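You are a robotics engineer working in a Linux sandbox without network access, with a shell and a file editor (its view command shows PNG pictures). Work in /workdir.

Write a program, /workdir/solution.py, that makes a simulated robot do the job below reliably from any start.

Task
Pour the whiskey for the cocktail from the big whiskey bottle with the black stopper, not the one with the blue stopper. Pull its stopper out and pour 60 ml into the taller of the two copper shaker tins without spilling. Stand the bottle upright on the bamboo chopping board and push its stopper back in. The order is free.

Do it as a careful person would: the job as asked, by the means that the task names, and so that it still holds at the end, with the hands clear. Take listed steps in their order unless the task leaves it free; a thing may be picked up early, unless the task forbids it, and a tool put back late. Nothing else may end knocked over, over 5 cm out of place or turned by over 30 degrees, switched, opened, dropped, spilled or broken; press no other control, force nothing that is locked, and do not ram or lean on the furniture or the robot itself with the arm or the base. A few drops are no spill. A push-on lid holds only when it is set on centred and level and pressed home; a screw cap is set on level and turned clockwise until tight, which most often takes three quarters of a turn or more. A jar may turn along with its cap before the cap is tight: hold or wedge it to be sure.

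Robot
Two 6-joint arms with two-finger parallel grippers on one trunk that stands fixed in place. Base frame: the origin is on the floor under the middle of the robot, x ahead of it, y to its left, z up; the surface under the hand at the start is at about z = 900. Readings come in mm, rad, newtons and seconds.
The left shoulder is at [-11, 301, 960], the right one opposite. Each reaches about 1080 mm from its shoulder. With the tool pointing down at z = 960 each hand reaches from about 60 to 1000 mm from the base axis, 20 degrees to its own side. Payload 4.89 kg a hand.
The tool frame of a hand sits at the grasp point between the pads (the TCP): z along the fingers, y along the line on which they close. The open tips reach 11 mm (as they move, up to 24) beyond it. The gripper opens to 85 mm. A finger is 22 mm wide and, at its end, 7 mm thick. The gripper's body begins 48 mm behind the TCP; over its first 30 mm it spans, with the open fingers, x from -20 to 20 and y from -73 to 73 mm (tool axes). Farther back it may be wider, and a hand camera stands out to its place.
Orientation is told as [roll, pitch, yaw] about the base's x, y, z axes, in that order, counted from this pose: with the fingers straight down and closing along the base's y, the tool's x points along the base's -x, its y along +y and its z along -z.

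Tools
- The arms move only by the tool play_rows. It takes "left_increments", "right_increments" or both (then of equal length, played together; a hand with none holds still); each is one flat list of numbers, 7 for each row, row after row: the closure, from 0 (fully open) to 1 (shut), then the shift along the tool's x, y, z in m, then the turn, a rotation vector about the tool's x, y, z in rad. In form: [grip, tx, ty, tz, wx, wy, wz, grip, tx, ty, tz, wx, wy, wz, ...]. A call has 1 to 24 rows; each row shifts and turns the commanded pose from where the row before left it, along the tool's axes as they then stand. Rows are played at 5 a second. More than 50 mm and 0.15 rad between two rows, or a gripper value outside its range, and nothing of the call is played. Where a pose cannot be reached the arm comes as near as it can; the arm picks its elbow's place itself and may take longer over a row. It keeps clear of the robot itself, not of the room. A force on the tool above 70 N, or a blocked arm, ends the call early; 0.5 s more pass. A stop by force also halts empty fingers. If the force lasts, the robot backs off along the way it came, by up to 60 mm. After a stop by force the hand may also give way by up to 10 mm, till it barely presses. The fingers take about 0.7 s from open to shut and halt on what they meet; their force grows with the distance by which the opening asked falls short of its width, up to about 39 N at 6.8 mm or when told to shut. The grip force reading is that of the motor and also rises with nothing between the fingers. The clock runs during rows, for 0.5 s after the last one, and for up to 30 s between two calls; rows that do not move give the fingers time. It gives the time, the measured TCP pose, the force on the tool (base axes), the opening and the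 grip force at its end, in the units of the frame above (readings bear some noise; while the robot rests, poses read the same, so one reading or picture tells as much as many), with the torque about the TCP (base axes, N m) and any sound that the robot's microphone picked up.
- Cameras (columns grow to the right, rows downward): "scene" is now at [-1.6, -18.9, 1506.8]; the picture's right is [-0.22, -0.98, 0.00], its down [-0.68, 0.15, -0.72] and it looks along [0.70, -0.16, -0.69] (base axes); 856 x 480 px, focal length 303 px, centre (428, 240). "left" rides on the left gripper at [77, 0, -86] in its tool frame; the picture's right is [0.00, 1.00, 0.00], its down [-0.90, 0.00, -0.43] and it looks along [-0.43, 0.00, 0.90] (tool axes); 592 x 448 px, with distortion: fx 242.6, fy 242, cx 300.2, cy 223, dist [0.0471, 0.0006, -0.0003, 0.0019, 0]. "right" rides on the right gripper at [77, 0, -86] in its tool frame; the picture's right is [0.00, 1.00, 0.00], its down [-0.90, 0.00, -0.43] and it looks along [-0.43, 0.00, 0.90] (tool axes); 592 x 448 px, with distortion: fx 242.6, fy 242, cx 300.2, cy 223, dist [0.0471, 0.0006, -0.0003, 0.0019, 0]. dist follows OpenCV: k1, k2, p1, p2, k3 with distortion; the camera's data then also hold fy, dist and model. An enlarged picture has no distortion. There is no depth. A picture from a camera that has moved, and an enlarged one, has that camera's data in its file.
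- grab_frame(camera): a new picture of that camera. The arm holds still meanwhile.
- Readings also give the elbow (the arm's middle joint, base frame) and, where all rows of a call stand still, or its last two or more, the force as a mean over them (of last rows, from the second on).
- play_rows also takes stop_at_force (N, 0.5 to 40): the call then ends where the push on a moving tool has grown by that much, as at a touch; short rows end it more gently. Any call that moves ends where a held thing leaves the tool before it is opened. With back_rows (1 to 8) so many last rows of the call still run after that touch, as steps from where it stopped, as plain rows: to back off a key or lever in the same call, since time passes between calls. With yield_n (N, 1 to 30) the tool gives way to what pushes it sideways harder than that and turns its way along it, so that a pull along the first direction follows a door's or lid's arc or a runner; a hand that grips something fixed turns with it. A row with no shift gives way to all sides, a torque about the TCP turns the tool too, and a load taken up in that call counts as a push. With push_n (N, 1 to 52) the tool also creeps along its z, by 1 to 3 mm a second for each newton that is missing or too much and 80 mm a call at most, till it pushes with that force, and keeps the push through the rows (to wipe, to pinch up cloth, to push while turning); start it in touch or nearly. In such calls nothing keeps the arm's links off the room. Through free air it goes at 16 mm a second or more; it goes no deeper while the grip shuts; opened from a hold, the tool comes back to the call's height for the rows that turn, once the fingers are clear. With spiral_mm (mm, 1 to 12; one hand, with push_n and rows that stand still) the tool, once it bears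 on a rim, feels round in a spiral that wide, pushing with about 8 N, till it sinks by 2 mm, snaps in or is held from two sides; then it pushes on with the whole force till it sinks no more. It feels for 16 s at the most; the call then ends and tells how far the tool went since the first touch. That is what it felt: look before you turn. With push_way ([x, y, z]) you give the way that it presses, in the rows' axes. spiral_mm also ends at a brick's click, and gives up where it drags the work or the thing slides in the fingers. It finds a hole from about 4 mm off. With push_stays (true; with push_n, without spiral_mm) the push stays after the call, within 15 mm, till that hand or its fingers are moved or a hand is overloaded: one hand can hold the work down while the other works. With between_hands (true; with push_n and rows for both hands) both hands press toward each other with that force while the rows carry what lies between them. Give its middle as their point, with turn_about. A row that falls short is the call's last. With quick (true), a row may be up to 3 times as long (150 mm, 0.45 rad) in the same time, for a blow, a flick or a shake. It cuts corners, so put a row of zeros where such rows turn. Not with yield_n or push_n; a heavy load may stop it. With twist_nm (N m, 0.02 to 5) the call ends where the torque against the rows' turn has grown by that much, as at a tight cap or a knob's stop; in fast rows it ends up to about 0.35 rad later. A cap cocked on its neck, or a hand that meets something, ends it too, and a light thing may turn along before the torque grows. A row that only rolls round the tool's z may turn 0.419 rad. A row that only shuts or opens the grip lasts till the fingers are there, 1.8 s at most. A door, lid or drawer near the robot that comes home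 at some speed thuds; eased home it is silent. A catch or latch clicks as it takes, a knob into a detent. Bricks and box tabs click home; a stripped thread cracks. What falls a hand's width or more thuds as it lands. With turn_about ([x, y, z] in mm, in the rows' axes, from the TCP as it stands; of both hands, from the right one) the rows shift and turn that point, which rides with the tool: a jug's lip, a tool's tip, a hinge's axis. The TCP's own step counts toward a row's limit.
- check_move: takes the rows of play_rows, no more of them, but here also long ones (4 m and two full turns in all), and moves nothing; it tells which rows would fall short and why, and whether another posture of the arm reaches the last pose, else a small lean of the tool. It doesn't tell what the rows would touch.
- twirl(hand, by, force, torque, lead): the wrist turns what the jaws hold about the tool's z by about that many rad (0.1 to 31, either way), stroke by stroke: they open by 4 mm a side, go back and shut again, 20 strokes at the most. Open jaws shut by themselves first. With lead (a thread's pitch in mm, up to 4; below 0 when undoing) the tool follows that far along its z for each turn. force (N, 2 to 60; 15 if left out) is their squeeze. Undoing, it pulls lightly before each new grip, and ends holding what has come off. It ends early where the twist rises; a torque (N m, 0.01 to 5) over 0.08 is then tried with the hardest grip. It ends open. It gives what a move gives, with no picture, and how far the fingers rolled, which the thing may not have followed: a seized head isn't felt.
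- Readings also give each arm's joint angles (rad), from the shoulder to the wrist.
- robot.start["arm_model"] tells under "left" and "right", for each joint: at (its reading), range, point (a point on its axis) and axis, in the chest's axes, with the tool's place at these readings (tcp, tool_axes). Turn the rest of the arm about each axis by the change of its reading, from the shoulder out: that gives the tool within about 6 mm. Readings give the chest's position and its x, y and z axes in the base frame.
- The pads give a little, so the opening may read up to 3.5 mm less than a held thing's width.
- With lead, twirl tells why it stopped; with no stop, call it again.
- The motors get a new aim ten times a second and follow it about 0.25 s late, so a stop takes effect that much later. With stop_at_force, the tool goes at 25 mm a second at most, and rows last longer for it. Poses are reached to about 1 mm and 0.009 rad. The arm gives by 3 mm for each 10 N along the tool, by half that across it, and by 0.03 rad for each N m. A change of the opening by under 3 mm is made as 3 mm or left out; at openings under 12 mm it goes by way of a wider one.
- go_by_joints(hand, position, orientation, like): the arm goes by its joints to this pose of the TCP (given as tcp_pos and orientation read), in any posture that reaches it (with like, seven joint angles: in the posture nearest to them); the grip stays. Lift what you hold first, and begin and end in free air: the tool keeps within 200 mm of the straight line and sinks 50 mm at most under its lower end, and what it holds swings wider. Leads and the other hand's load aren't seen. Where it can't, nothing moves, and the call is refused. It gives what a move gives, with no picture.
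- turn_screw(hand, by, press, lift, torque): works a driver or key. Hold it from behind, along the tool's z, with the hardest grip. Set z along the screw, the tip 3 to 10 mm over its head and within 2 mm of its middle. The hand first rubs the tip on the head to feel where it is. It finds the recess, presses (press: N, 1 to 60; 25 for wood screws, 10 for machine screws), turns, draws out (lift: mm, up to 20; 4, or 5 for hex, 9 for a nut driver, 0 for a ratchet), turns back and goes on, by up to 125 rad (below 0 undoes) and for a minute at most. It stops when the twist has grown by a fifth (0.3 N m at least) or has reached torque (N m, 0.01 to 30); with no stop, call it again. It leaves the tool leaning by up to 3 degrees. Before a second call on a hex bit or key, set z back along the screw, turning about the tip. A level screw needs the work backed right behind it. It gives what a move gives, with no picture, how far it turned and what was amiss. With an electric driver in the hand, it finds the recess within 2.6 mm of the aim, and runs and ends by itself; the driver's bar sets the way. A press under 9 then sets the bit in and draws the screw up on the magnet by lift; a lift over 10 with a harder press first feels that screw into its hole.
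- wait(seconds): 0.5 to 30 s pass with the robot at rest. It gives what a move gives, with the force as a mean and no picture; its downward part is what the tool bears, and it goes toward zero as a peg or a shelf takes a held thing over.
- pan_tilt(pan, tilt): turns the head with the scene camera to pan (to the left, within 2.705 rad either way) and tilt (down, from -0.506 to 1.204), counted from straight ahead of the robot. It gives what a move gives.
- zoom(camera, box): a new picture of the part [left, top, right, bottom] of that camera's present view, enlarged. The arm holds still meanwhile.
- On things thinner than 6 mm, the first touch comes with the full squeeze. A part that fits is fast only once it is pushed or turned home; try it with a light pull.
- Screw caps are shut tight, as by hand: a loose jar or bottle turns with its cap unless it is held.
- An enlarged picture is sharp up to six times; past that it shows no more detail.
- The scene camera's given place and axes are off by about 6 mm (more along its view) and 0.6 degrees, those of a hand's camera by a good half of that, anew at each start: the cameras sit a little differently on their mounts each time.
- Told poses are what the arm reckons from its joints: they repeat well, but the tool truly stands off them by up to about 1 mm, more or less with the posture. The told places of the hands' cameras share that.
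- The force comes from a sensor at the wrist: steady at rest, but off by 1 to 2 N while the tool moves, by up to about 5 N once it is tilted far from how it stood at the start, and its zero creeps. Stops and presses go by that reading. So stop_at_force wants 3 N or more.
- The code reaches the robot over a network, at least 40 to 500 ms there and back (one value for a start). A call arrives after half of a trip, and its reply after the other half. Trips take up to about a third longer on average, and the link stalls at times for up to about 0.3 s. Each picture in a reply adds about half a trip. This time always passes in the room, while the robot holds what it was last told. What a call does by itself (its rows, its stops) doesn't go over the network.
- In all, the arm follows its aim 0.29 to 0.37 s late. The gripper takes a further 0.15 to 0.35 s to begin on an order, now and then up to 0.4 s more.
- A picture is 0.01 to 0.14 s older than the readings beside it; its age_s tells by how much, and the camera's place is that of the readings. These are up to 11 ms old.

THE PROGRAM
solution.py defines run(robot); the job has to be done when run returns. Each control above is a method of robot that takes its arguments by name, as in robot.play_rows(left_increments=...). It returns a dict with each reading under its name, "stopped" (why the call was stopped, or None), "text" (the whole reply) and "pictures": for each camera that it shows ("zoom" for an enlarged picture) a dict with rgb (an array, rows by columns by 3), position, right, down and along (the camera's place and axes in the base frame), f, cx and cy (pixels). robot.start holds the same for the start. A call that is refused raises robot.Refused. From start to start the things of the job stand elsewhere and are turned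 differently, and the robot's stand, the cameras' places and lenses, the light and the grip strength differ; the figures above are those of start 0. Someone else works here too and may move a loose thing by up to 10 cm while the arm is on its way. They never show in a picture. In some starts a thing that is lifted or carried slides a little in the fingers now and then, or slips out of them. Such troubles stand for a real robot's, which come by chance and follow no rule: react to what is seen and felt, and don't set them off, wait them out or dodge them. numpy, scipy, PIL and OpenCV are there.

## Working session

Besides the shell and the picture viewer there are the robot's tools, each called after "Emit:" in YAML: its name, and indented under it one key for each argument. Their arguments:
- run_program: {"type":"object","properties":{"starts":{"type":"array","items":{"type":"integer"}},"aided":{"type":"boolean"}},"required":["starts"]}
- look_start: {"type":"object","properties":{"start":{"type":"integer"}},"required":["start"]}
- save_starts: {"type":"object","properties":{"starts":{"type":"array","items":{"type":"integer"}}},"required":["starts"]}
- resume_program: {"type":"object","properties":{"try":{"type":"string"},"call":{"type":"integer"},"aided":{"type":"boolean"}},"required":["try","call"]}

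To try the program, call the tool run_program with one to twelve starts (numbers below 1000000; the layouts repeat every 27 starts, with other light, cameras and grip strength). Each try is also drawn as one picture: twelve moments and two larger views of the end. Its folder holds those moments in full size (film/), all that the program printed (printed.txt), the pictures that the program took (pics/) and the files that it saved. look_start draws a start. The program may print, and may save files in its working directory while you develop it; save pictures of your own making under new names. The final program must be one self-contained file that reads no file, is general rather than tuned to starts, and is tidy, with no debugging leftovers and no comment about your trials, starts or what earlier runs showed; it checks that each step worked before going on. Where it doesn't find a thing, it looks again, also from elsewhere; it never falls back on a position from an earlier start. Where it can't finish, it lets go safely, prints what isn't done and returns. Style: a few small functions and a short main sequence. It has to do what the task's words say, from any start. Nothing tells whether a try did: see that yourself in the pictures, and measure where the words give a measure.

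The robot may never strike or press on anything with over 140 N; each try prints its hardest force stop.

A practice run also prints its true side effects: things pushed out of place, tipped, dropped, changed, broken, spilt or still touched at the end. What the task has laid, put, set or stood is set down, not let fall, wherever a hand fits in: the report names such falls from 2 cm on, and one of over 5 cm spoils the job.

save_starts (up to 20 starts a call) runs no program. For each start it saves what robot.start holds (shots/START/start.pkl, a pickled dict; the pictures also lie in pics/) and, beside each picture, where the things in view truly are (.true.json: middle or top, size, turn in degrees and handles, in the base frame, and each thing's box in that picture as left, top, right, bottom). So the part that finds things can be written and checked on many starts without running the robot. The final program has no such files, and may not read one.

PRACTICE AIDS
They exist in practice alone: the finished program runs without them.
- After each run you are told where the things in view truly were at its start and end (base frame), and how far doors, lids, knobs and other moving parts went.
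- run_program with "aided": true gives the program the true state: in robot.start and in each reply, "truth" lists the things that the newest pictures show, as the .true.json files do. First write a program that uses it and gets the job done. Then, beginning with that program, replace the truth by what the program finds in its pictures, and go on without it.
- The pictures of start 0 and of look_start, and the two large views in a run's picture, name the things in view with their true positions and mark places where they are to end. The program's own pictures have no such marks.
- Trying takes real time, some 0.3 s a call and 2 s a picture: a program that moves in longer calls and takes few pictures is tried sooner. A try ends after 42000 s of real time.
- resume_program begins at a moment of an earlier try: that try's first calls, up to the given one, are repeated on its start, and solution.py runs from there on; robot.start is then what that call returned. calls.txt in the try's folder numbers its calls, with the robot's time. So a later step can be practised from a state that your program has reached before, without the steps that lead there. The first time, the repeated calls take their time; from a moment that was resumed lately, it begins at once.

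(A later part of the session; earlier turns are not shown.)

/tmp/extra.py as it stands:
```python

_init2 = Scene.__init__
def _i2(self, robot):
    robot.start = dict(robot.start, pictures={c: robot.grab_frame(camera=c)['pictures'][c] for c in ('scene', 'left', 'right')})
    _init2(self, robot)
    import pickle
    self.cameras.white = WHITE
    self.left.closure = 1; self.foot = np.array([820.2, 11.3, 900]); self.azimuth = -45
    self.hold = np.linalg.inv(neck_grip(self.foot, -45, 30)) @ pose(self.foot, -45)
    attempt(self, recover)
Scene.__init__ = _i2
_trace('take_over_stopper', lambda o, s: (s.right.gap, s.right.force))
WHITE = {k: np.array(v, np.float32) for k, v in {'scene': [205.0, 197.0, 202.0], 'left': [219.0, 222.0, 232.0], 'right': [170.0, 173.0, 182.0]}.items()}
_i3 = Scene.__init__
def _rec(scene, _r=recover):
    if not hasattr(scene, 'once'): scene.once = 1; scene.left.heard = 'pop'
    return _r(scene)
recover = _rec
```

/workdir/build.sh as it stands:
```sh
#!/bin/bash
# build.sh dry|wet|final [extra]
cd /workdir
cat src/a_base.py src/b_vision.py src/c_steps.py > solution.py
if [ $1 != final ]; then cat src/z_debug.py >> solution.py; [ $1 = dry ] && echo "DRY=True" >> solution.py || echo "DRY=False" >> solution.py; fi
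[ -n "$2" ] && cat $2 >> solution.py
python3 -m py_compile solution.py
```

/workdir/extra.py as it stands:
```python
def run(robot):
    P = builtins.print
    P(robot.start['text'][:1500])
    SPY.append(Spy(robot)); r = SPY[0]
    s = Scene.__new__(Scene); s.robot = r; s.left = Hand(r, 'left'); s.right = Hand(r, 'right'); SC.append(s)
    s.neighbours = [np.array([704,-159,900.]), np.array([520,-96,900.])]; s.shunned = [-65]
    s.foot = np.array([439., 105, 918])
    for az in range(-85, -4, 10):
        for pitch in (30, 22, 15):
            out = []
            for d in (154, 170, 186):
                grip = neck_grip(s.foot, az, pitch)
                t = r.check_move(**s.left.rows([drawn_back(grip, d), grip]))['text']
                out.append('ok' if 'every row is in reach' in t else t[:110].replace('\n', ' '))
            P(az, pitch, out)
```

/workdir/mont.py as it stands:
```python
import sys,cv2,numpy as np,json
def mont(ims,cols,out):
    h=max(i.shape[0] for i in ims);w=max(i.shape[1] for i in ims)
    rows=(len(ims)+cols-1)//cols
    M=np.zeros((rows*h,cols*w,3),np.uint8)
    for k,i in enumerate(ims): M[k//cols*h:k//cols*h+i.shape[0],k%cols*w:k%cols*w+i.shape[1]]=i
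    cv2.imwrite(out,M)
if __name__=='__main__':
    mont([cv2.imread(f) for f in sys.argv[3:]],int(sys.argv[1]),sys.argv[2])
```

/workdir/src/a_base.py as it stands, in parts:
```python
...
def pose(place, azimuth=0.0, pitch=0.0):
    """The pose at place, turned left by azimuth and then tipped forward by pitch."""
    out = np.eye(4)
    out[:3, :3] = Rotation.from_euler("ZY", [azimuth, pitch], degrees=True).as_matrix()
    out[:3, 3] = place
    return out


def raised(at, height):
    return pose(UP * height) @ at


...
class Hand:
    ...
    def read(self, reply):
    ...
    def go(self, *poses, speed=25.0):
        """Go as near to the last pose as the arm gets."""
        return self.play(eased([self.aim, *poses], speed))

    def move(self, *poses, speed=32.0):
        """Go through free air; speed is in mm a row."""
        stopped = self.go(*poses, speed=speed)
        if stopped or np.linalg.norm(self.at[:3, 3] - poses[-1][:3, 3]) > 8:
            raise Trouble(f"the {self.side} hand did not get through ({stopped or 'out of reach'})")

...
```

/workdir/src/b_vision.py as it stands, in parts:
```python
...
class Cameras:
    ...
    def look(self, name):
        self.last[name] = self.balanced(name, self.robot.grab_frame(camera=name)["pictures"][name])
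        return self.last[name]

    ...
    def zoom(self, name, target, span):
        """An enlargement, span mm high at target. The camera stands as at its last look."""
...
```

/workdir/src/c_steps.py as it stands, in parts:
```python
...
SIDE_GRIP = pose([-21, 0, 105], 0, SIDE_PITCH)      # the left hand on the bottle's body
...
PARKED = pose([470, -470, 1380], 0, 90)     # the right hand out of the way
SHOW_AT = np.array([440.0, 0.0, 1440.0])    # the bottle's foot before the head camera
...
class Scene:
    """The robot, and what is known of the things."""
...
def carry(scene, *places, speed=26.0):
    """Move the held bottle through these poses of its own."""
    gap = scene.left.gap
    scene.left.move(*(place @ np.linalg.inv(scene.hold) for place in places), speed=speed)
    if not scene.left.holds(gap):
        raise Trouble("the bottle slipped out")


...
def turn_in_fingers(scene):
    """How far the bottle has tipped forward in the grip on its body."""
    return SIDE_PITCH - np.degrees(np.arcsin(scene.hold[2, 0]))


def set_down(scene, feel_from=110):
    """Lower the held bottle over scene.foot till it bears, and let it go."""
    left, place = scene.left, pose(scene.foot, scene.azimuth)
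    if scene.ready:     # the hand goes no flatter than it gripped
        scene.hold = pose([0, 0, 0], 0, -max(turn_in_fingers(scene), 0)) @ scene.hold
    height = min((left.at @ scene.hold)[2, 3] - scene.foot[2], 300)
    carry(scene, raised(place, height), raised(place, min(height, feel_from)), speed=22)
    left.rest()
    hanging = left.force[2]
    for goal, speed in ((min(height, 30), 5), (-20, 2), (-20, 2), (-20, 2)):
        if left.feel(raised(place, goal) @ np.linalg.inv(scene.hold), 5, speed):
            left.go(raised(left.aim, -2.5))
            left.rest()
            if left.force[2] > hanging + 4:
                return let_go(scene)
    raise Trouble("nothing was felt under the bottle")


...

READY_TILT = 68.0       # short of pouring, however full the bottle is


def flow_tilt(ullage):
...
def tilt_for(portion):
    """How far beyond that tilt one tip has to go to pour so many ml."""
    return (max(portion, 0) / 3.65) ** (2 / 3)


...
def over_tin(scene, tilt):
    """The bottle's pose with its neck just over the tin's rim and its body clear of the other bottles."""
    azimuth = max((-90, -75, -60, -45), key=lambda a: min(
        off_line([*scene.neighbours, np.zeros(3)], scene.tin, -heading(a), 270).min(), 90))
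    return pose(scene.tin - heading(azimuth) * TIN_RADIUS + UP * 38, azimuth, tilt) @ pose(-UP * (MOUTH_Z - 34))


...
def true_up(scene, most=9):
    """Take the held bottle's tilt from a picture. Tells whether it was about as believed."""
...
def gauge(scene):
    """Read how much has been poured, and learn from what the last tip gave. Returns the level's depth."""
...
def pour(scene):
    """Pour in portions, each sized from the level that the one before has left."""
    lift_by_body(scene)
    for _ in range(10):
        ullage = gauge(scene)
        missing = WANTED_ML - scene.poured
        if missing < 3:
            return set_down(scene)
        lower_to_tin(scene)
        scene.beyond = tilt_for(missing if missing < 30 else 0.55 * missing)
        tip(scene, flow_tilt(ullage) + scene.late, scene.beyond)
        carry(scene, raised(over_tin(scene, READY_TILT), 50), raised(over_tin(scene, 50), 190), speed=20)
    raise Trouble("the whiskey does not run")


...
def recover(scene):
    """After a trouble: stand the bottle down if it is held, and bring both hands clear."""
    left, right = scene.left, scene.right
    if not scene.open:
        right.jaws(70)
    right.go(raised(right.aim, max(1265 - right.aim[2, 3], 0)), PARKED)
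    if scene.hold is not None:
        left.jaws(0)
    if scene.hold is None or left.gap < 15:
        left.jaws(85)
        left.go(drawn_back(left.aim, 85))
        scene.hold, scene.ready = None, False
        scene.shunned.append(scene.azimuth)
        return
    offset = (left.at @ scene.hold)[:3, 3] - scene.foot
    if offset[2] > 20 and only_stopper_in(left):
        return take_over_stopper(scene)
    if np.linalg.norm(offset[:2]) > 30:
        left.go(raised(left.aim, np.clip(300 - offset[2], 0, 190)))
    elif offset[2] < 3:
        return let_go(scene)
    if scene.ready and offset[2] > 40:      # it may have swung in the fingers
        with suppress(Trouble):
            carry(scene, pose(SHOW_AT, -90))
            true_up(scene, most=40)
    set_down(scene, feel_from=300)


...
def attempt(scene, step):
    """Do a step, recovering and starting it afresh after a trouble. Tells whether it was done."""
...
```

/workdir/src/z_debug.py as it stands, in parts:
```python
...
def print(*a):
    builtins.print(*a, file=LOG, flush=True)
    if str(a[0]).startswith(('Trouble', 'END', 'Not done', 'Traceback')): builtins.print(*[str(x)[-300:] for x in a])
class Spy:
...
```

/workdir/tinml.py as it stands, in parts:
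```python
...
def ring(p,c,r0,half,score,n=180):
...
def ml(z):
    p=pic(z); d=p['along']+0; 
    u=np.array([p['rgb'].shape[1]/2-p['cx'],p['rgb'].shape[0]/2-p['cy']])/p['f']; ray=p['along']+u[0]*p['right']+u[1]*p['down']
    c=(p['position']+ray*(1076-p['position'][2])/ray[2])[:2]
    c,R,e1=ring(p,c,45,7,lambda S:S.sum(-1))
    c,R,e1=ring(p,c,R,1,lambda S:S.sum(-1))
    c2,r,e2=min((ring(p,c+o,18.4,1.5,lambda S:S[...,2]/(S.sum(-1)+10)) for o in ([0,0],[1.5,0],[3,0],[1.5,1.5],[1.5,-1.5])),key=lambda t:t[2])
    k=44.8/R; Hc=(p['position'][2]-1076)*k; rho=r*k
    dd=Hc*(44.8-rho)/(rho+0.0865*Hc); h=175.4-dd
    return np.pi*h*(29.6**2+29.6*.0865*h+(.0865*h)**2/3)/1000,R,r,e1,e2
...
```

```bash
cd /workdir && python3 - <<'EOF'
def sub(f,a,b):
    s=open(f).read(); assert s.count(a)==1,(f,a,s.count(a)); open(f,'w').write(s.replace(a,b))
C='src/c_steps.py'
sub(C,'''    if scene.ready and offset[2] > 40:      # it may have swung in the fingers
        with suppress(Trouble):
            carry(scene, pose(SHOW_AT, -90))
            true_up(scene, most=40)
''','')
sub(C,'''        left.go(raised(left.aim, np.clip(300 - offset[2], 0, 190)))
''','''        left.go(raised(left.aim, np.clip(300 - offset[2], 0, 190)))
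        if scene.ready:     # held by its body, it may have swung in the fingers
            carry(scene, pose(SHOW_AT, -90))
            with suppress(Trouble):
                true_up(scene, most=40)
''')
EOF
cat > resume_head.py <<'EOF'
from PIL import Image
def resumed(robot, run_dir, foot, azimuth, neighbours, tin):
    SPY.append(Spy(robot)); r = SPY[0]
    r.start = dict(robot.start, pictures={n: {'rgb': np.array(Image.open(f'/workdir/runs/{run_dir}/pics/000_{n}.png').convert('RGB'))} for n in ('scene', 'left', 'right')})
    s = Scene(r); s.left.closure = s.right.closure = 1.0; s.right.heard = 'pop'
    s.foot, s.azimuth, s.ready, s.open = np.array(foot, float), azimuth, True, True
    s.neighbours = [np.array([*n, 900.]) for n in neighbours]; s.tin = np.array([*tin, 1076.])
    return s
def finish(s):
    print('END push', attempt(s, push_stopper))
    s.right.move(PARKED, pose(s.tin + [77, 0, 130], 0, 90)); s.cameras.look('right'); s.cameras.zoom('right', s.tin, 130); s.right.move(PARKED)
    print('END poured', round(s.poured, 1), s.right.heard)
EOF
cat resume_head.py > extra.py; cat >> extra.py <<'EOF'
def run(robot):
    s = resumed(robot, '037_start200', [488, 51, 918], -75, [(620, -145), (804, -209)], (493, -171))
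    s.hold = np.linalg.inv(s.left.at) @ over_tin(s, READY_TILT)
    print('grip', (np.linalg.inv(s.hold) - SIDE_GRIP)[:3, 3], turn_in_fingers(s))
    s.right.go(s.right.aim)
    attempt(s, recover)
    print('END pour', attempt(s, pour)); finish(s)
EOF
./build.sh wet extra.py; ls shots | head -3; ls runs/037_start200/pics/000*
```

```text
0
1
10
runs/037_start200/pics/000_left.json
runs/037_start200/pics/000_left.png
runs/037_start200/pics/000_right.json
runs/037_start200/pics/000_right.png
runs/037_start200/pics/000_scene.json
runs/037_start200/pics/000_scene.png
```

Emit:
resume_program:
  try: "037_start200"
  call: 86
  aided: true

```text
start 200: the program ran to its end; ended at 366 s after 127 calls; force stops 0; side effects: none; picture: runs/041_start200/film.png
truly, at the start (base frame, mm): rye whiskey bottle middle [838.0, -49.0, 1029.0], turned -107.0 degrees; large copper shaker tin middle [493.0, -171.0, 988.0], turned -64.0 degrees; chopping board top [578.0, 143.0, 918.0], turned 88.0 degrees; bitters cap middle [620.0, -145.0, 1062.0], turned 112.0 degrees
truly, at the end (base frame, mm): rye whiskey bottle middle [491.0, 37.0, 1047.0], turned -75.0 degrees; large copper shaker tin middle [493.0, -171.0, 988.0], turned -64.0 degrees; chopping board top [578.0, 143.0, 918.0], turned 88.0 degrees; cork stopper middle [491.0, 37.0, 1176.0], turned -85.0 degrees; part-peeled orange middle [591.0, 188.0, 955.0], turned 90.0 degrees; half-lifted orange peel middle [618.0, 163.0, 968.0], turned 90.0 degrees; bamboo chopping board middle [578.0, 143.0, 909.0], turned 88.0 degrees; orange peel middle [651.0, 152.0, 923.0]; torn orange end middle [532.0, -67.0, 917.0], turned 90.0 degrees; bitters cap middle [620.0, -145.0, 1062.0], turned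 112.0 degrees; bitters bottle middle [620.0, -145.0, 984.0], turned 112.0 degrees; small copper shaker tin middle [475.0, -565.0, 964.0], turned 90.0 degrees; tall copper jigger middle [600.0, -515.0, 961.0], turned 90.0 degrees; black muddler middle [590.0, -625.0, 1004.0], turned 90.0 degrees
truly, parts that move: syrup pump slides from 0 (shut) to 13 (open) mm: -0 at the start, -0 to -0 on the way, -0 at the end
END pour True
END push True
END poured 58.1 popsnap
```

```bash
cd /workdir && cut -c1-260 runs/041_start200/log.txt | grep -v "outline\|tin_stays" | head -70; python3 tinml.py 'runs/041_*'; python3 tinml.py 'runs/038_*'
```

```text
grip [ 0.5  1.  21.4] 0.005469420821377469
   shut left 56.8 [  0.5   0.2 -10.2]
   #7 t=152.8 in left [23.7  0.2 10.6] tilt 17 yaw -91.0 gap 56.8
   #7 t=152.8 in right [20.9  0.6  1.9] tilt 0 yaw -1.0 gap 34.8
find_lean #8-8 t=152.8 ('lean', -16.44, 'believed', 0.32, 'true', ([440.0, -3.0, 1567.0], -91.0, 17))
   #11 t=163.9 play_rows {'stop_at_force': 5} left [483.2, 71.4, 1227.5] F [2.3, 2.1, -8.2] gap 56.8 {}
   #12 t=169.4 play_rows {'stop_at_force': 5} left [483.8, 69.9, 1107.7] F [2.2, 2.7, -8.5] gap 56.8 {}
   #13 t=171.7 play_rows {'stop_at_force': 5} left [483.9, 70.1, 1072.7] F [2.2, 3.1, -7.9] gap 56.8 {}
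   #14 t=175.1 play_rows {'stop_at_force': 5} left [484.3, 69.4, 1053.1] F [1.4, 0.8, -4.9] gap 56.8 {'stopped': 'stopped in row 14 touch'}
set_down #8-20 t=184.9 
sight_bottle #21-23 t=186.8 (11.3, 'err', array([ 0.5, -5. ]), ([490.0, 45.0, 1047.0], -76.0, 0))
locate_bottle #20-23 t=186.8 ('err', array([ 0.5, -5. ]))
   #25 t=193.5 play_rows {'stop_at_force': 5} left [485.1, 60.2, 1022.1] F [2.5, 3.0, 2.0] gap 85.1 {}
   shut left 56.8 [2.4 3.  2.7]
   #28 t=197.1 in left [ 6.6  0.4 29.8] tilt 0 yaw -75.0 gap 56.8
   #38 t=211.8 in left [10.   0.5 23.8] tilt 1 yaw -90.0 gap 56.8
read_ullage #35-45 t=217.3 ('ullage', 109.82, 'ml', 0.0, 'grip', array([5.6, 5.3]), 0.1, 'hold', array([ 8.1, -0. , 22.8]), 'true', array([ 9. ,  0.1, 22.7]))
find_lean #51-51 t=226.1 ('lean', -2.5, 'believed', 67.69, 'true', ([496.0, -39.0, 1077.0], -90.0, 65))
find_lean #56-56 t=229.8 ('lean', 0.1, 'believed', 68.0, 'true', ([496.0, -38.0, 1076.0], -89.0, 68))
tip #57 start 83.33 beyond 4.34 poured 0.0
   after tip:
find_lean #59-59 t=236.1 ('lean', 0.0, 'believed', 68.21, 'true', ([496.0, -38.0, 1076.0], -89.0, 68))
read_ullage #60-65 t=246.3 ('ullage', 116.92, 'ml', 33.4, 'grip', array([5.1, 7.4]), -2.5, 'hold', array([ 8.3, -0.2, 21.5]), 'true', array([ 9.5, -0. , 22.5]))
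find_lean #71-71 t=255.2 ('lean', 0.3, 'believed', 67.88, 'true', ([497.0, -40.0, 1078.0], -88.0, 68))
tip #72 start 84.65 beyond 3.76 poured 33.4
   after tip:
find_lean #74-74 t=261.7 ('lean', 0.0, 'believed', 67.66, 'true', ([496.0, -39.0, 1078.0], -88.0, 68))
   #78 t=270.6 in left [10.3  0.3 19.9] tilt 1 yaw -89.0 gap 56.8
read_ullage #75-85 t=276.0 ('ullage', 122.19, 'ml', 58.1, 'grip', array([ 4.2, 10.7]), -3.9, 'hold', array([10. , -0.3, 19. ]), 'true', array([10.9,  0.5, 20.4]))
   #88 t=287.3 play_rows {'stop_at_force': 5} left [486.4, 54.1, 1063.1] F [2.8, 2.1, -7.9] gap 56.8 {}
   #89 t=291.6 play_rows {'stop_at_force': 5} left [487.1, 53.9, 1033.5] F [2.0, 2.5, -6.2] gap 56.8 {'stopped': 'stopped in row 18 touch'}
set_down #85-95 t=301.6 
END pour True
sight_bottle #96-98 t=303.5 (5.8, 'err', array([-0.1, -2.7]), ([492.0, 37.0, 1047.0], -73.0, 0))
locate_bottle #95-98 t=303.5 ('err', array([-0.1, -2.7]))
   #100 t=310.1 play_rows {'stop_at_force': 5} left [486.0, 54.4, 1019.8] F [3.3, 3.1, 2.4] gap 85.1 {}
   shut left 57.2 [3.5 2.8 3.1]
   #103 t=313.8 in left [ 7.3  0.7 33.1] tilt 0 yaw -74.0 gap 57.2
measure_cork #101-105 t=318.9 ('tip', array([35.,  0.,  2.]), 'middle', array([18.5,  0. ,  2. ]), 'tilt', 0.0, 'true', (array([20.6, -0.7,  1.7]), 22))
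   #108 t=328.9 play_rows {'stop_at_force': 5} right [492.2, 37.2, 1197.8] F [-0.5, 0.7, 0.1] gap 34.3 {'stopped': 'stopped in row 21 touch'}
   shut right 0.0 [-0.1  0.2 -0.1]
   #113 t=340.3 play_rows {'stop_at_force': 5} right [492.5, 34.3, 1216.8] F [0.5, 0.7, 1.0] gap 0.0 {'stopped': 'stopped in row 20 touch'}
   #114 t=343.0 play_rows {'push_n': 50} right [492.0, 34.3, 1215.2] F [1.4, 0.6, 49.2] gap 0.0 {'heard': 'snap'}
   #122 t=357.4 in right [202.3 506.9  21. ] tilt 0 yaw -85.0 gap 0.0
sight_bottle #121-123 t=357.4 (1.0, 'err', array([ 0. , -3.1]), ([491.0, 37.0, 1047.0], -75.0, 0))
locate_bottle #120-123 t=357.4 ('err', array([ 0. , -3.1]))
push_stopper #95-123 t=357.4 popsnap
END push True
   #125 t=361.5 in right [ 30.4 206.  -80.8] tilt 0 yaw -85.0 gap 0.0
END poured 58.1 popsnap
runs/041_start200 tin 59.8 R 44.85 r 18.29 res 0.06 0.02 ['True', 'True', '58.1']
runs/038_start200 tin 64.0 R 44.85 r 18.42 res 0.05 0.02 ['61.3']
runs/038_start207 tin 43.6 R 48.13 r 18.49 res 0.07 0.07 ['59.3']
```

```bash
cd /workdir && python3 mont.py 2 m.png $(ls runs/038_start207/pics/*zoom.png | tail -1) $(ls runs/038_start200/pics/*zoom.png | tail -1); cat $(ls runs/038_start207/pics/*zoom.json | tail -1); echo; cat $(ls runs/038_start200/pics/*zoom.json | tail -1); python3 tinml.py 'runs/027_*'; grep "tin_stays" runs/038_start207/log.txt | head -3
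```

```text
{"position": [362.1, -179.8, 1291.9], "right": [-0.0007, 1.0, 0.0024], "down": [0.9028, -0.0004, 0.4299], "along": [0.4299, 0.0026, -0.9028], "f": 750.6, "cx": 301.9, "cy": 579.2, "age_s": 0.044}
{"position": [496.5, -170.1, 1291.7], "right": [0.0047, 1.0, -0.0009], "down": [0.9073, -0.0039, 0.4206], "along": [0.4205, -0.0028, -0.9073], "f": 750.6, "cx": 301.9, "cy": 573.2, "age_s": 0.045}runs/027_start73 tin 59.6 R 45.43 r 18.39 res 0.06 0.02 ['58.6']
runs/027_start74 tin 58.1 R 45.64 r 18.40 res 0.05 0.03 ['59.0']
runs/027_start75 tin 62.3 R 45.74 r 18.58 res 0.05 0.01 ['60.1']
runs/027_start76 tin 65.6 R 44.33 r 18.35 res 0.05 0.01 ['62.6']
runs/027_start78 tin 61.6 R 44.67 r 18.29 res 0.05 0.02 ['58.8']
runs/027_start79 tin 60.4 R 45.70 r 18.48 res 0.06 0.02 ['58.4']
runs/027_start80 tin 63.6 R 45.17 r 18.51 res 0.05 0.01 ['61.4']
runs/027_start81 tin 59.9 R 45.43 r 18.39 res 0.06 0.02 ['60.2']
runs/027_start82 tin 58.8 R 45.72 r 18.44 res 0.09 0.02 ['58.5']
runs/027_start83 tin 62.4 R 45.36 r 18.51 res 0.04 0.01 ['57.9']
tin_stays #58-59 t=103.3 (True, 'err', array([-5.,  8.]))
tin_stays #70-71 t=121.1 (True, 'err', array([-5.,  8.]))
tin_stays #75-76 t=126.1 (True, 'err', array([-5. ,  7.5]))
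```

View /workdir/m.png

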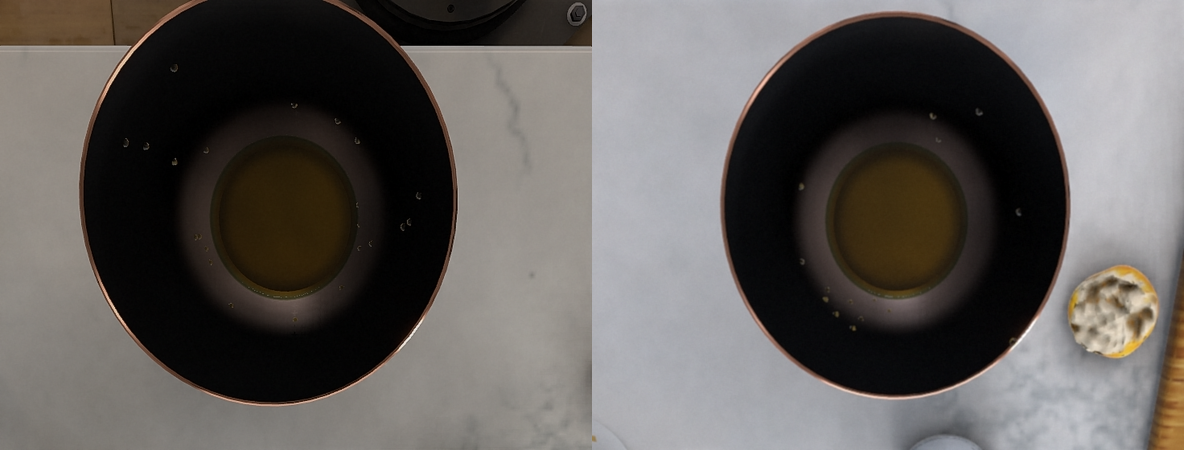

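```bash
cd /workdir && python3 - <<'EOF'
s=open('tinml.py').read()
s=s.replace("    c2,r,e2=min((ring(p,c+o,18.4,1.5,","    H=p['position'][2]-1076; r0=31.3*H/(H*44.8/R+155)\n    c2,r,e2=min((ring(p,c+o,r0+.2,1.2,")
s=s.replace("for o in ([0,0],[1.5,0],[3,0],[1.5,1.5],[1.5,-1.5])),key=lambda t:t[2])","for o in [np.array([a,b]) for a in (-3,-1.5,0,1.5,3,4.5) for b in (-3,-1.5,0,1.5,3,4.5)]),key=lambda t:t[2])")
open('tinml.py','w').write(s)
EOF
python3 tinml.py 'runs/038_*'; python3 tinml.py 'runs/027_*'
cat resume_head.py > extra.py; cat >> extra.py <<'EOF'
def run(robot):
    s = resumed(robot, '037_start207', [443, 100, 918], -65, [(520, -96), (704, -159)], (367, -188))
    s.hold = np.linalg.inv(s.left.at) @ pose(SHOW_AT, -90)
    print('grip', (np.linalg.inv(s.hold) - SIDE_GRIP)[:3, 3], turn_in_fingers(s))
    s.full = 111.37
    try:
        gauge(s); set_down(s)
    except Trouble as t:
        print('Trouble', t); attempt(s, recover)
    print('END pour', attempt(s, pour)); finish(s)
EOF
./build.sh wet extra.py
```

```text
runs/038_start200 tin 64.0 R 44.85 r 18.42 res 0.05 0.02 ['61.3']
runs/038_start207 tin 61.9 R 48.13 r 19.12 res 0.07 0.01 ['59.3']
runs/027_start73 tin 59.7 R 45.43 r 18.39 res 0.06 0.02 ['58.6']
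runs/027_start74 tin 58.3 R 45.64 r 18.41 res 0.05 0.02 ['59.0']
runs/027_start75 tin 62.5 R 45.74 r 18.58 res 0.05 0.01 ['60.1']
runs/027_start76 tin 65.6 R 44.33 r 18.35 res 0.05 0.01 ['62.6']
runs/027_start78 tin 61.6 R 44.67 r 18.29 res 0.05 0.02 ['58.8']
runs/027_start79 tin 60.3 R 45.70 r 18.47 res 0.06 0.02 ['58.4']
runs/027_start80 tin 63.7 R 45.17 r 18.51 res 0.05 0.01 ['61.4']
runs/027_start81 tin 59.9 R 45.43 r 18.39 res 0.06 0.02 ['60.2']
runs/027_start82 tin 58.8 R 45.72 r 18.44 res 0.09 0.02 ['58.5']
runs/027_start83 tin 62.5 R 45.36 r 18.51 res 0.04 0.01 ['57.9']
```

Emit:
resume_program:
  try: "037_start207"
  call: 103
  aided: true

```text
start 207: the program ran to its end; ended at 354 s after 101 calls; force stops 0; side effects: none; picture: runs/042_start207/film.png
truly, at the start (base frame, mm): rye whiskey bottle middle [600.0, -89.0, 1029.0], turned 129.0 degrees; large copper shaker tin middle [367.0, -188.0, 988.0], turned 36.0 degrees; chopping board top [478.0, 192.0, 918.0], turned 88.0 degrees; cork stopper middle [600.0, -89.0, 1158.0], turned 129.0 degrees; bitters cap middle [520.0, -96.0, 1062.0], turned 112.0 degrees; cork stopper middle [704.0, -159.0, 1158.0], turned 142.0 degrees; bitters bottle middle [520.0, -96.0, 984.0], turned 112.0 degrees; half-lifted orange peel middle [518.0, 213.0, 968.0], turned 90.0 degrees; gilt glass mug middle [536.0, -294.0, 946.0], turned 18.0 degrees; part-peeled orange middle [491.0, 237.0, 955.0], turned 90.0 degrees; torn orange end middle [432.0, -17.0, 917.0], turned 90.0 degrees; gilt rocks glass middle [385.0, -400.0, 946.0], turned 110.0 degrees; bamboo chopping board middle [478.0, 192.0, 909.0], turned 88.0 degrees; tall copper jigger middle [500.0, -465.0, 961.0], turned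 90.0 degrees; orange peel middle [551.0, 201.0, 923.0]; wheat whiskey bottle middle [704.0, -159.0, 1029.0], turned 142.0 degrees
truly, at the end (base frame, mm): rye whiskey bottle middle [425.0, 126.0, 1047.0], turned 115.0 degrees; large copper shaker tin middle [367.0, -188.0, 988.0], turned 36.0 degrees; cork stopper middle [425.0, 126.0, 1176.0], turned 112.0 degrees; part-peeled orange middle [491.0, 237.0, 955.0], turned 90.0 degrees; half-lifted orange peel middle [518.0, 213.0, 968.0], turned 90.0 degrees; bamboo chopping board middle [478.0, 192.0, 909.0], turned 88.0 degrees; torn orange end middle [432.0, -17.0, 917.0], turned 90.0 degrees; bitters cap middle [520.0, -96.0, 1062.0], turned 112.0 degrees; bitters bottle middle [520.0, -96.0, 984.0], turned 112.0 degrees; black muddler middle [490.0, -575.0, 1004.0], turned 90.0 degrees; tall copper jigger middle [500.0, -465.0, 961.0], turned 90.0 degrees; small copper shaker tin middle [375.0, -515.0, 964.0], turned 90.0 degrees; cork stopper middle [704.0, -159.0, 1158.0], turned 142.0 degrees
truly, parts that move: syrup pump slides from 0 (shut) to 13 (open) mm: -0 at the start, -0 to -0 on the way, -0 at the end
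Trouble the bottle keeps sliding in the fingers
END pour True
END push True
END poured 64.8 popsnap
```

```bash
cd /workdir && cut -c1-260 runs/042_start207/log.txt | grep -v "tin_stays" | head -60; python3 tinml.py 'runs/042_*'
```

```text
grip [-8.4  1.4  8.1] -0.7503868004378198
   #3 t=175.2 in left [33.3  0.5 22.7] tilt 6 yaw 91.0 gap 56.9
   #3 t=175.2 in right [18.6  0.2 -0.5] tilt 2 yaw 177.0 gap 34.7
      outline [-64.9  42.1] 107.0
   #8 t=179.7 in left [35.3  0.2 21.7] tilt 4 yaw 91.0 gap 56.9
      outline [-61.   45.2] 106.3
   #15 t=185.4 in left [37.1 -0.  19.9] tilt 6 yaw 91.0 gap 56.9
      outline [-59.3  46.8] 106.1
Trouble the bottle keeps sliding in the fingers
   shut left 56.9 [ 1.  -0.8 -9.2]
find_lean #22-22 t=193.4 ('lean', 0.89, 'believed', 0.12, 'true', ([444.0, -4.0, 1575.0], 91.0, 2))
   #25 t=204.7 play_rows {'stop_at_force': 5} left [430.2, 132.0, 1232.7] F [1.5, -0.3, -11.0] gap 56.3 {'stopped': 'stopped in row 24 touch'}
   #28 t=212.7 play_rows {'stop_at_force': 5} left [431.1, 132.5, 1184.1] F [1.9, 0.2, -10.0] gap 56.3 {}
   #29 t=218.2 play_rows {'stop_at_force': 5} left [432.8, 133.0, 1135.2] F [1.8, -0.1, -10.4] gap 56.3 {}
   #30 t=223.8 play_rows {'stop_at_force': 5} left [433.4, 133.0, 1086.5] F [1.9, 0.0, -10.4] gap 56.3 {}
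   #31 t=228.0 play_rows {'stop_at_force': 5} left [431.6, 133.4, 1057.2] F [1.8, -0.1, -9.6] gap 56.3 {'stopped': 'stopped in row 18 touch'}
set_down #22-37 t=238.7 
sight_bottle #38-40 t=240.6 (27.6, 'err', array([-4.7, -0.1]), ([434.0, 124.0, 1047.0], 112.0, 0))
locate_bottle #37-40 t=240.6 ('err', array([-4.7, -0.1]))
   #42 t=247.3 play_rows {'stop_at_force': 5} left [420.5, 142.5, 1022.5] F [1.4, 0.3, -0.6] gap 85.1 {}
   shut left 57.6 [ 2.   2.9 -0.6]
   #45 t=251.0 in left [14.7 -0.9 32.1] tilt 0 yaw 112.0 gap 57.6
   #51 t=259.6 in left [18.2 -0.5 25.9] tilt 2 yaw 115.0 gap 56.9
      outline [-65.4  39.7] 105.1
      outline [-65.1  39.7] 104.8
read_ullage #52-62 t=271.1 ('ullage', 125.16, 'ml', 64.8, 'grip', array([-3.2,  5.9]), 1.9, 'hold', array([17.4, -1. , 24.7]), 'true', array([17.8, -0.3, 25.5]))
   #65 t=282.3 play_rows {'stop_at_force': 5} left [419.4, 147.2, 1058.6] F [1.5, 0.3, -10.4] gap 56.9 {}
   #66 t=286.1 play_rows {'stop_at_force': 5} left [419.4, 147.2, 1034.2] F [1.3, 0.3, -9.1] gap 56.9 {'stopped': 'stopped in row 16 touch'}
set_down #62-72 t=295.2 
END pour True
sight_bottle #73-75 t=297.1 (7.2, 'err', array([-4.4, -0.6]), ([428.0, 129.0, 1047.0], 115.0, 0))
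locate_bottle #72-75 t=297.1 ('err', array([-4.4, -0.6]))
   #77 t=303.8 play_rows {'stop_at_force': 5} left [414.2, 146.8, 1022.4] F [1.0, 0.4, -0.8] gap 85.1 {}
   shut left 57.2 [3.4 2.3 1.2]
   #80 t=307.6 in left [13.1 -0.2 31.6] tilt 1 yaw 115.0 gap 57.2
measure_cork #78-82 t=312.8 ('tip', array([35. ,  0. , -0.8]), 'middle', array([18.5,  0. , -1.3]), 'tilt', -2.0, 'true', (array([17.9, -0. , -1.7]), 19))
   #85 t=322.1 play_rows {'stop_at_force': 5} right [424.9, 126.5, 1211.5] F [0.3, -0.2, 0.4] gap 34.7 {'stopped': 'stopped in row 14 touch'}
   #86 t=324.1 play_rows {'push_n': 9} right [424.7, 126.1, 1211.1] F [1.3, -1.2, 9.0] gap 34.7 {}
   #87 t=328.8 play_rows {'push_n': 25, 'spiral_mm': 7} right [425.0, 125.3, 1194.0] F [1.2, -0.6, 1.8] gap 34.7 {'stopped': 'stopped in row 6 (right hand): it sank and bears again, or is held from two sides; the commanded pose is now the measured one', 'the r
sight_bottle #95-97 t=345.7 (4.1, 'err', array([-4.2, -0.5]), ([425.0, 126.0, 1047.0], 115.0, 0))
locate_bottle #94-97 t=345.7 ('err', array([-4.2, -0.5]))
push_stopper #72-97 t=345.7 popsnap
END push True
END poured 64.8 popsnap
runs/042_start207 tin 66.6 R 48.15 r 19.30 res 0.07 0.01 ['True', 'True', '64.8']
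```

View /workdir/runs/042_start207/film.png

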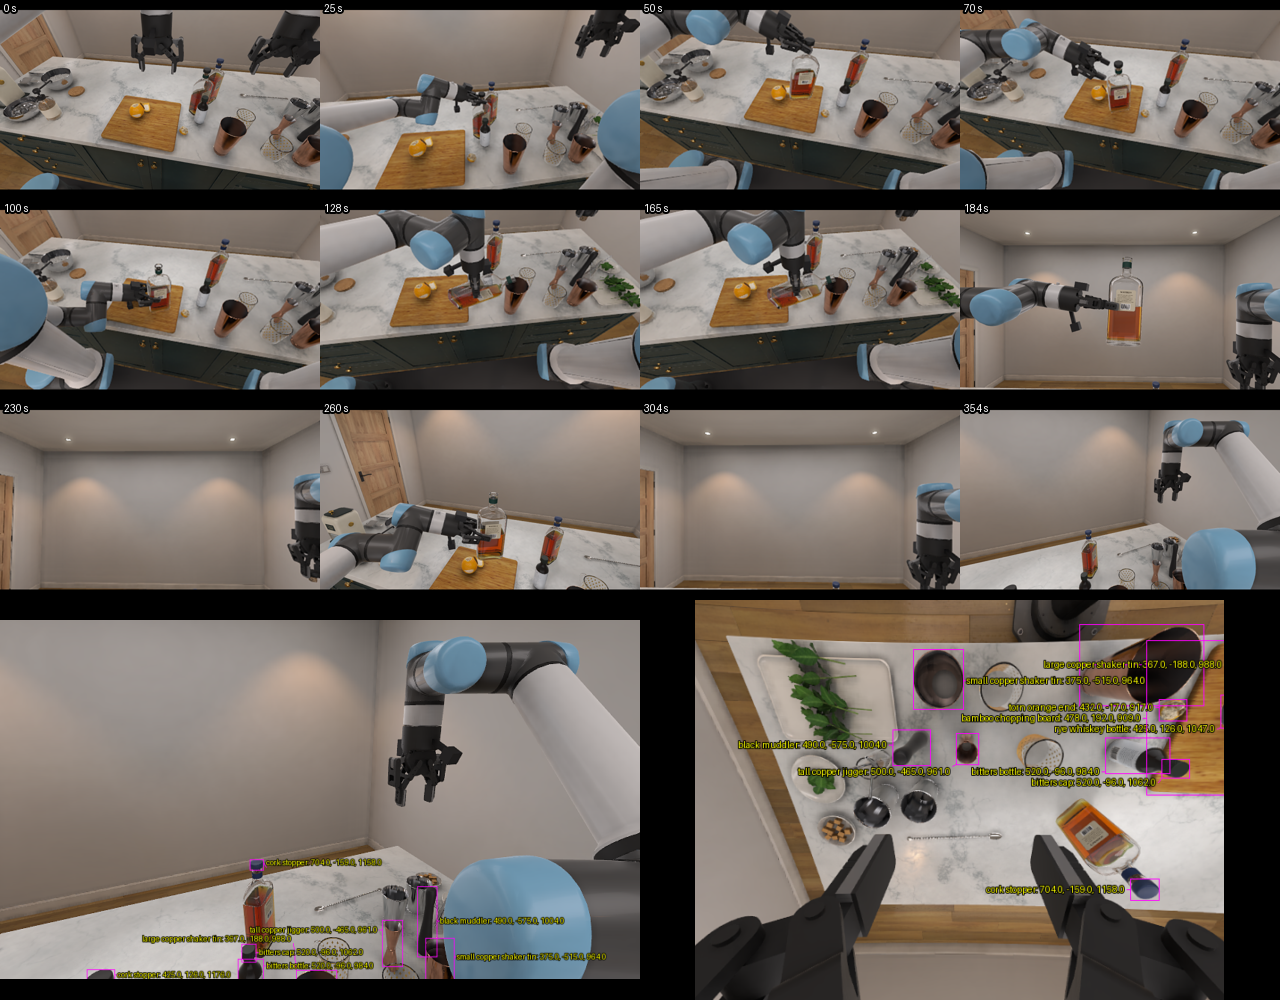

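```bash
cd /workdir && python3 - <<'EOF'
def sub(f,a,b):
    s=open(f).read(); assert s.count(a)==1,(f,a,s.count(a)); open(f,'w').write(s.replace(a,b))
C='src/c_steps.py'
sub(C,'''    left, place = scene.left, pose(scene.foot, scene.azimuth)
    if scene.ready:     # the hand goes no flatter than it gripped
        scene.hold = pose([0, 0, 0], 0, -max(turn_in_fingers(scene), 0)) @ scene.hold
''','''    tilt = max(turn_in_fingers(scene), 0) if scene.ready else 0     # the hand goes no flatter than it gripped
    left, place = scene.left, pose(scene.foot, scene.azimuth, tilt)
''')
sub(C,'''tilt_for(missing if missing < 30 else 0.55 * missing)''','''tilt_for(missing if missing < 2 * TOP_UP_ML else min(missing - TOP_UP_ML, PORTION_ML))''')
sub(C,'''READY_TILT = 68.0       # short of pouring, however full the bottle is
''','''READY_TILT = 68.0       # short of pouring, however full the bottle is
PORTION_ML, TOP_UP_ML = 33.0, 6.0       # the largest portion, and what is left for the last
''')
EOF
./build.sh wet; md5sum solution.py
```

```text
5860d4349caaa6ae4b9a59facde19eba  solution.py
```

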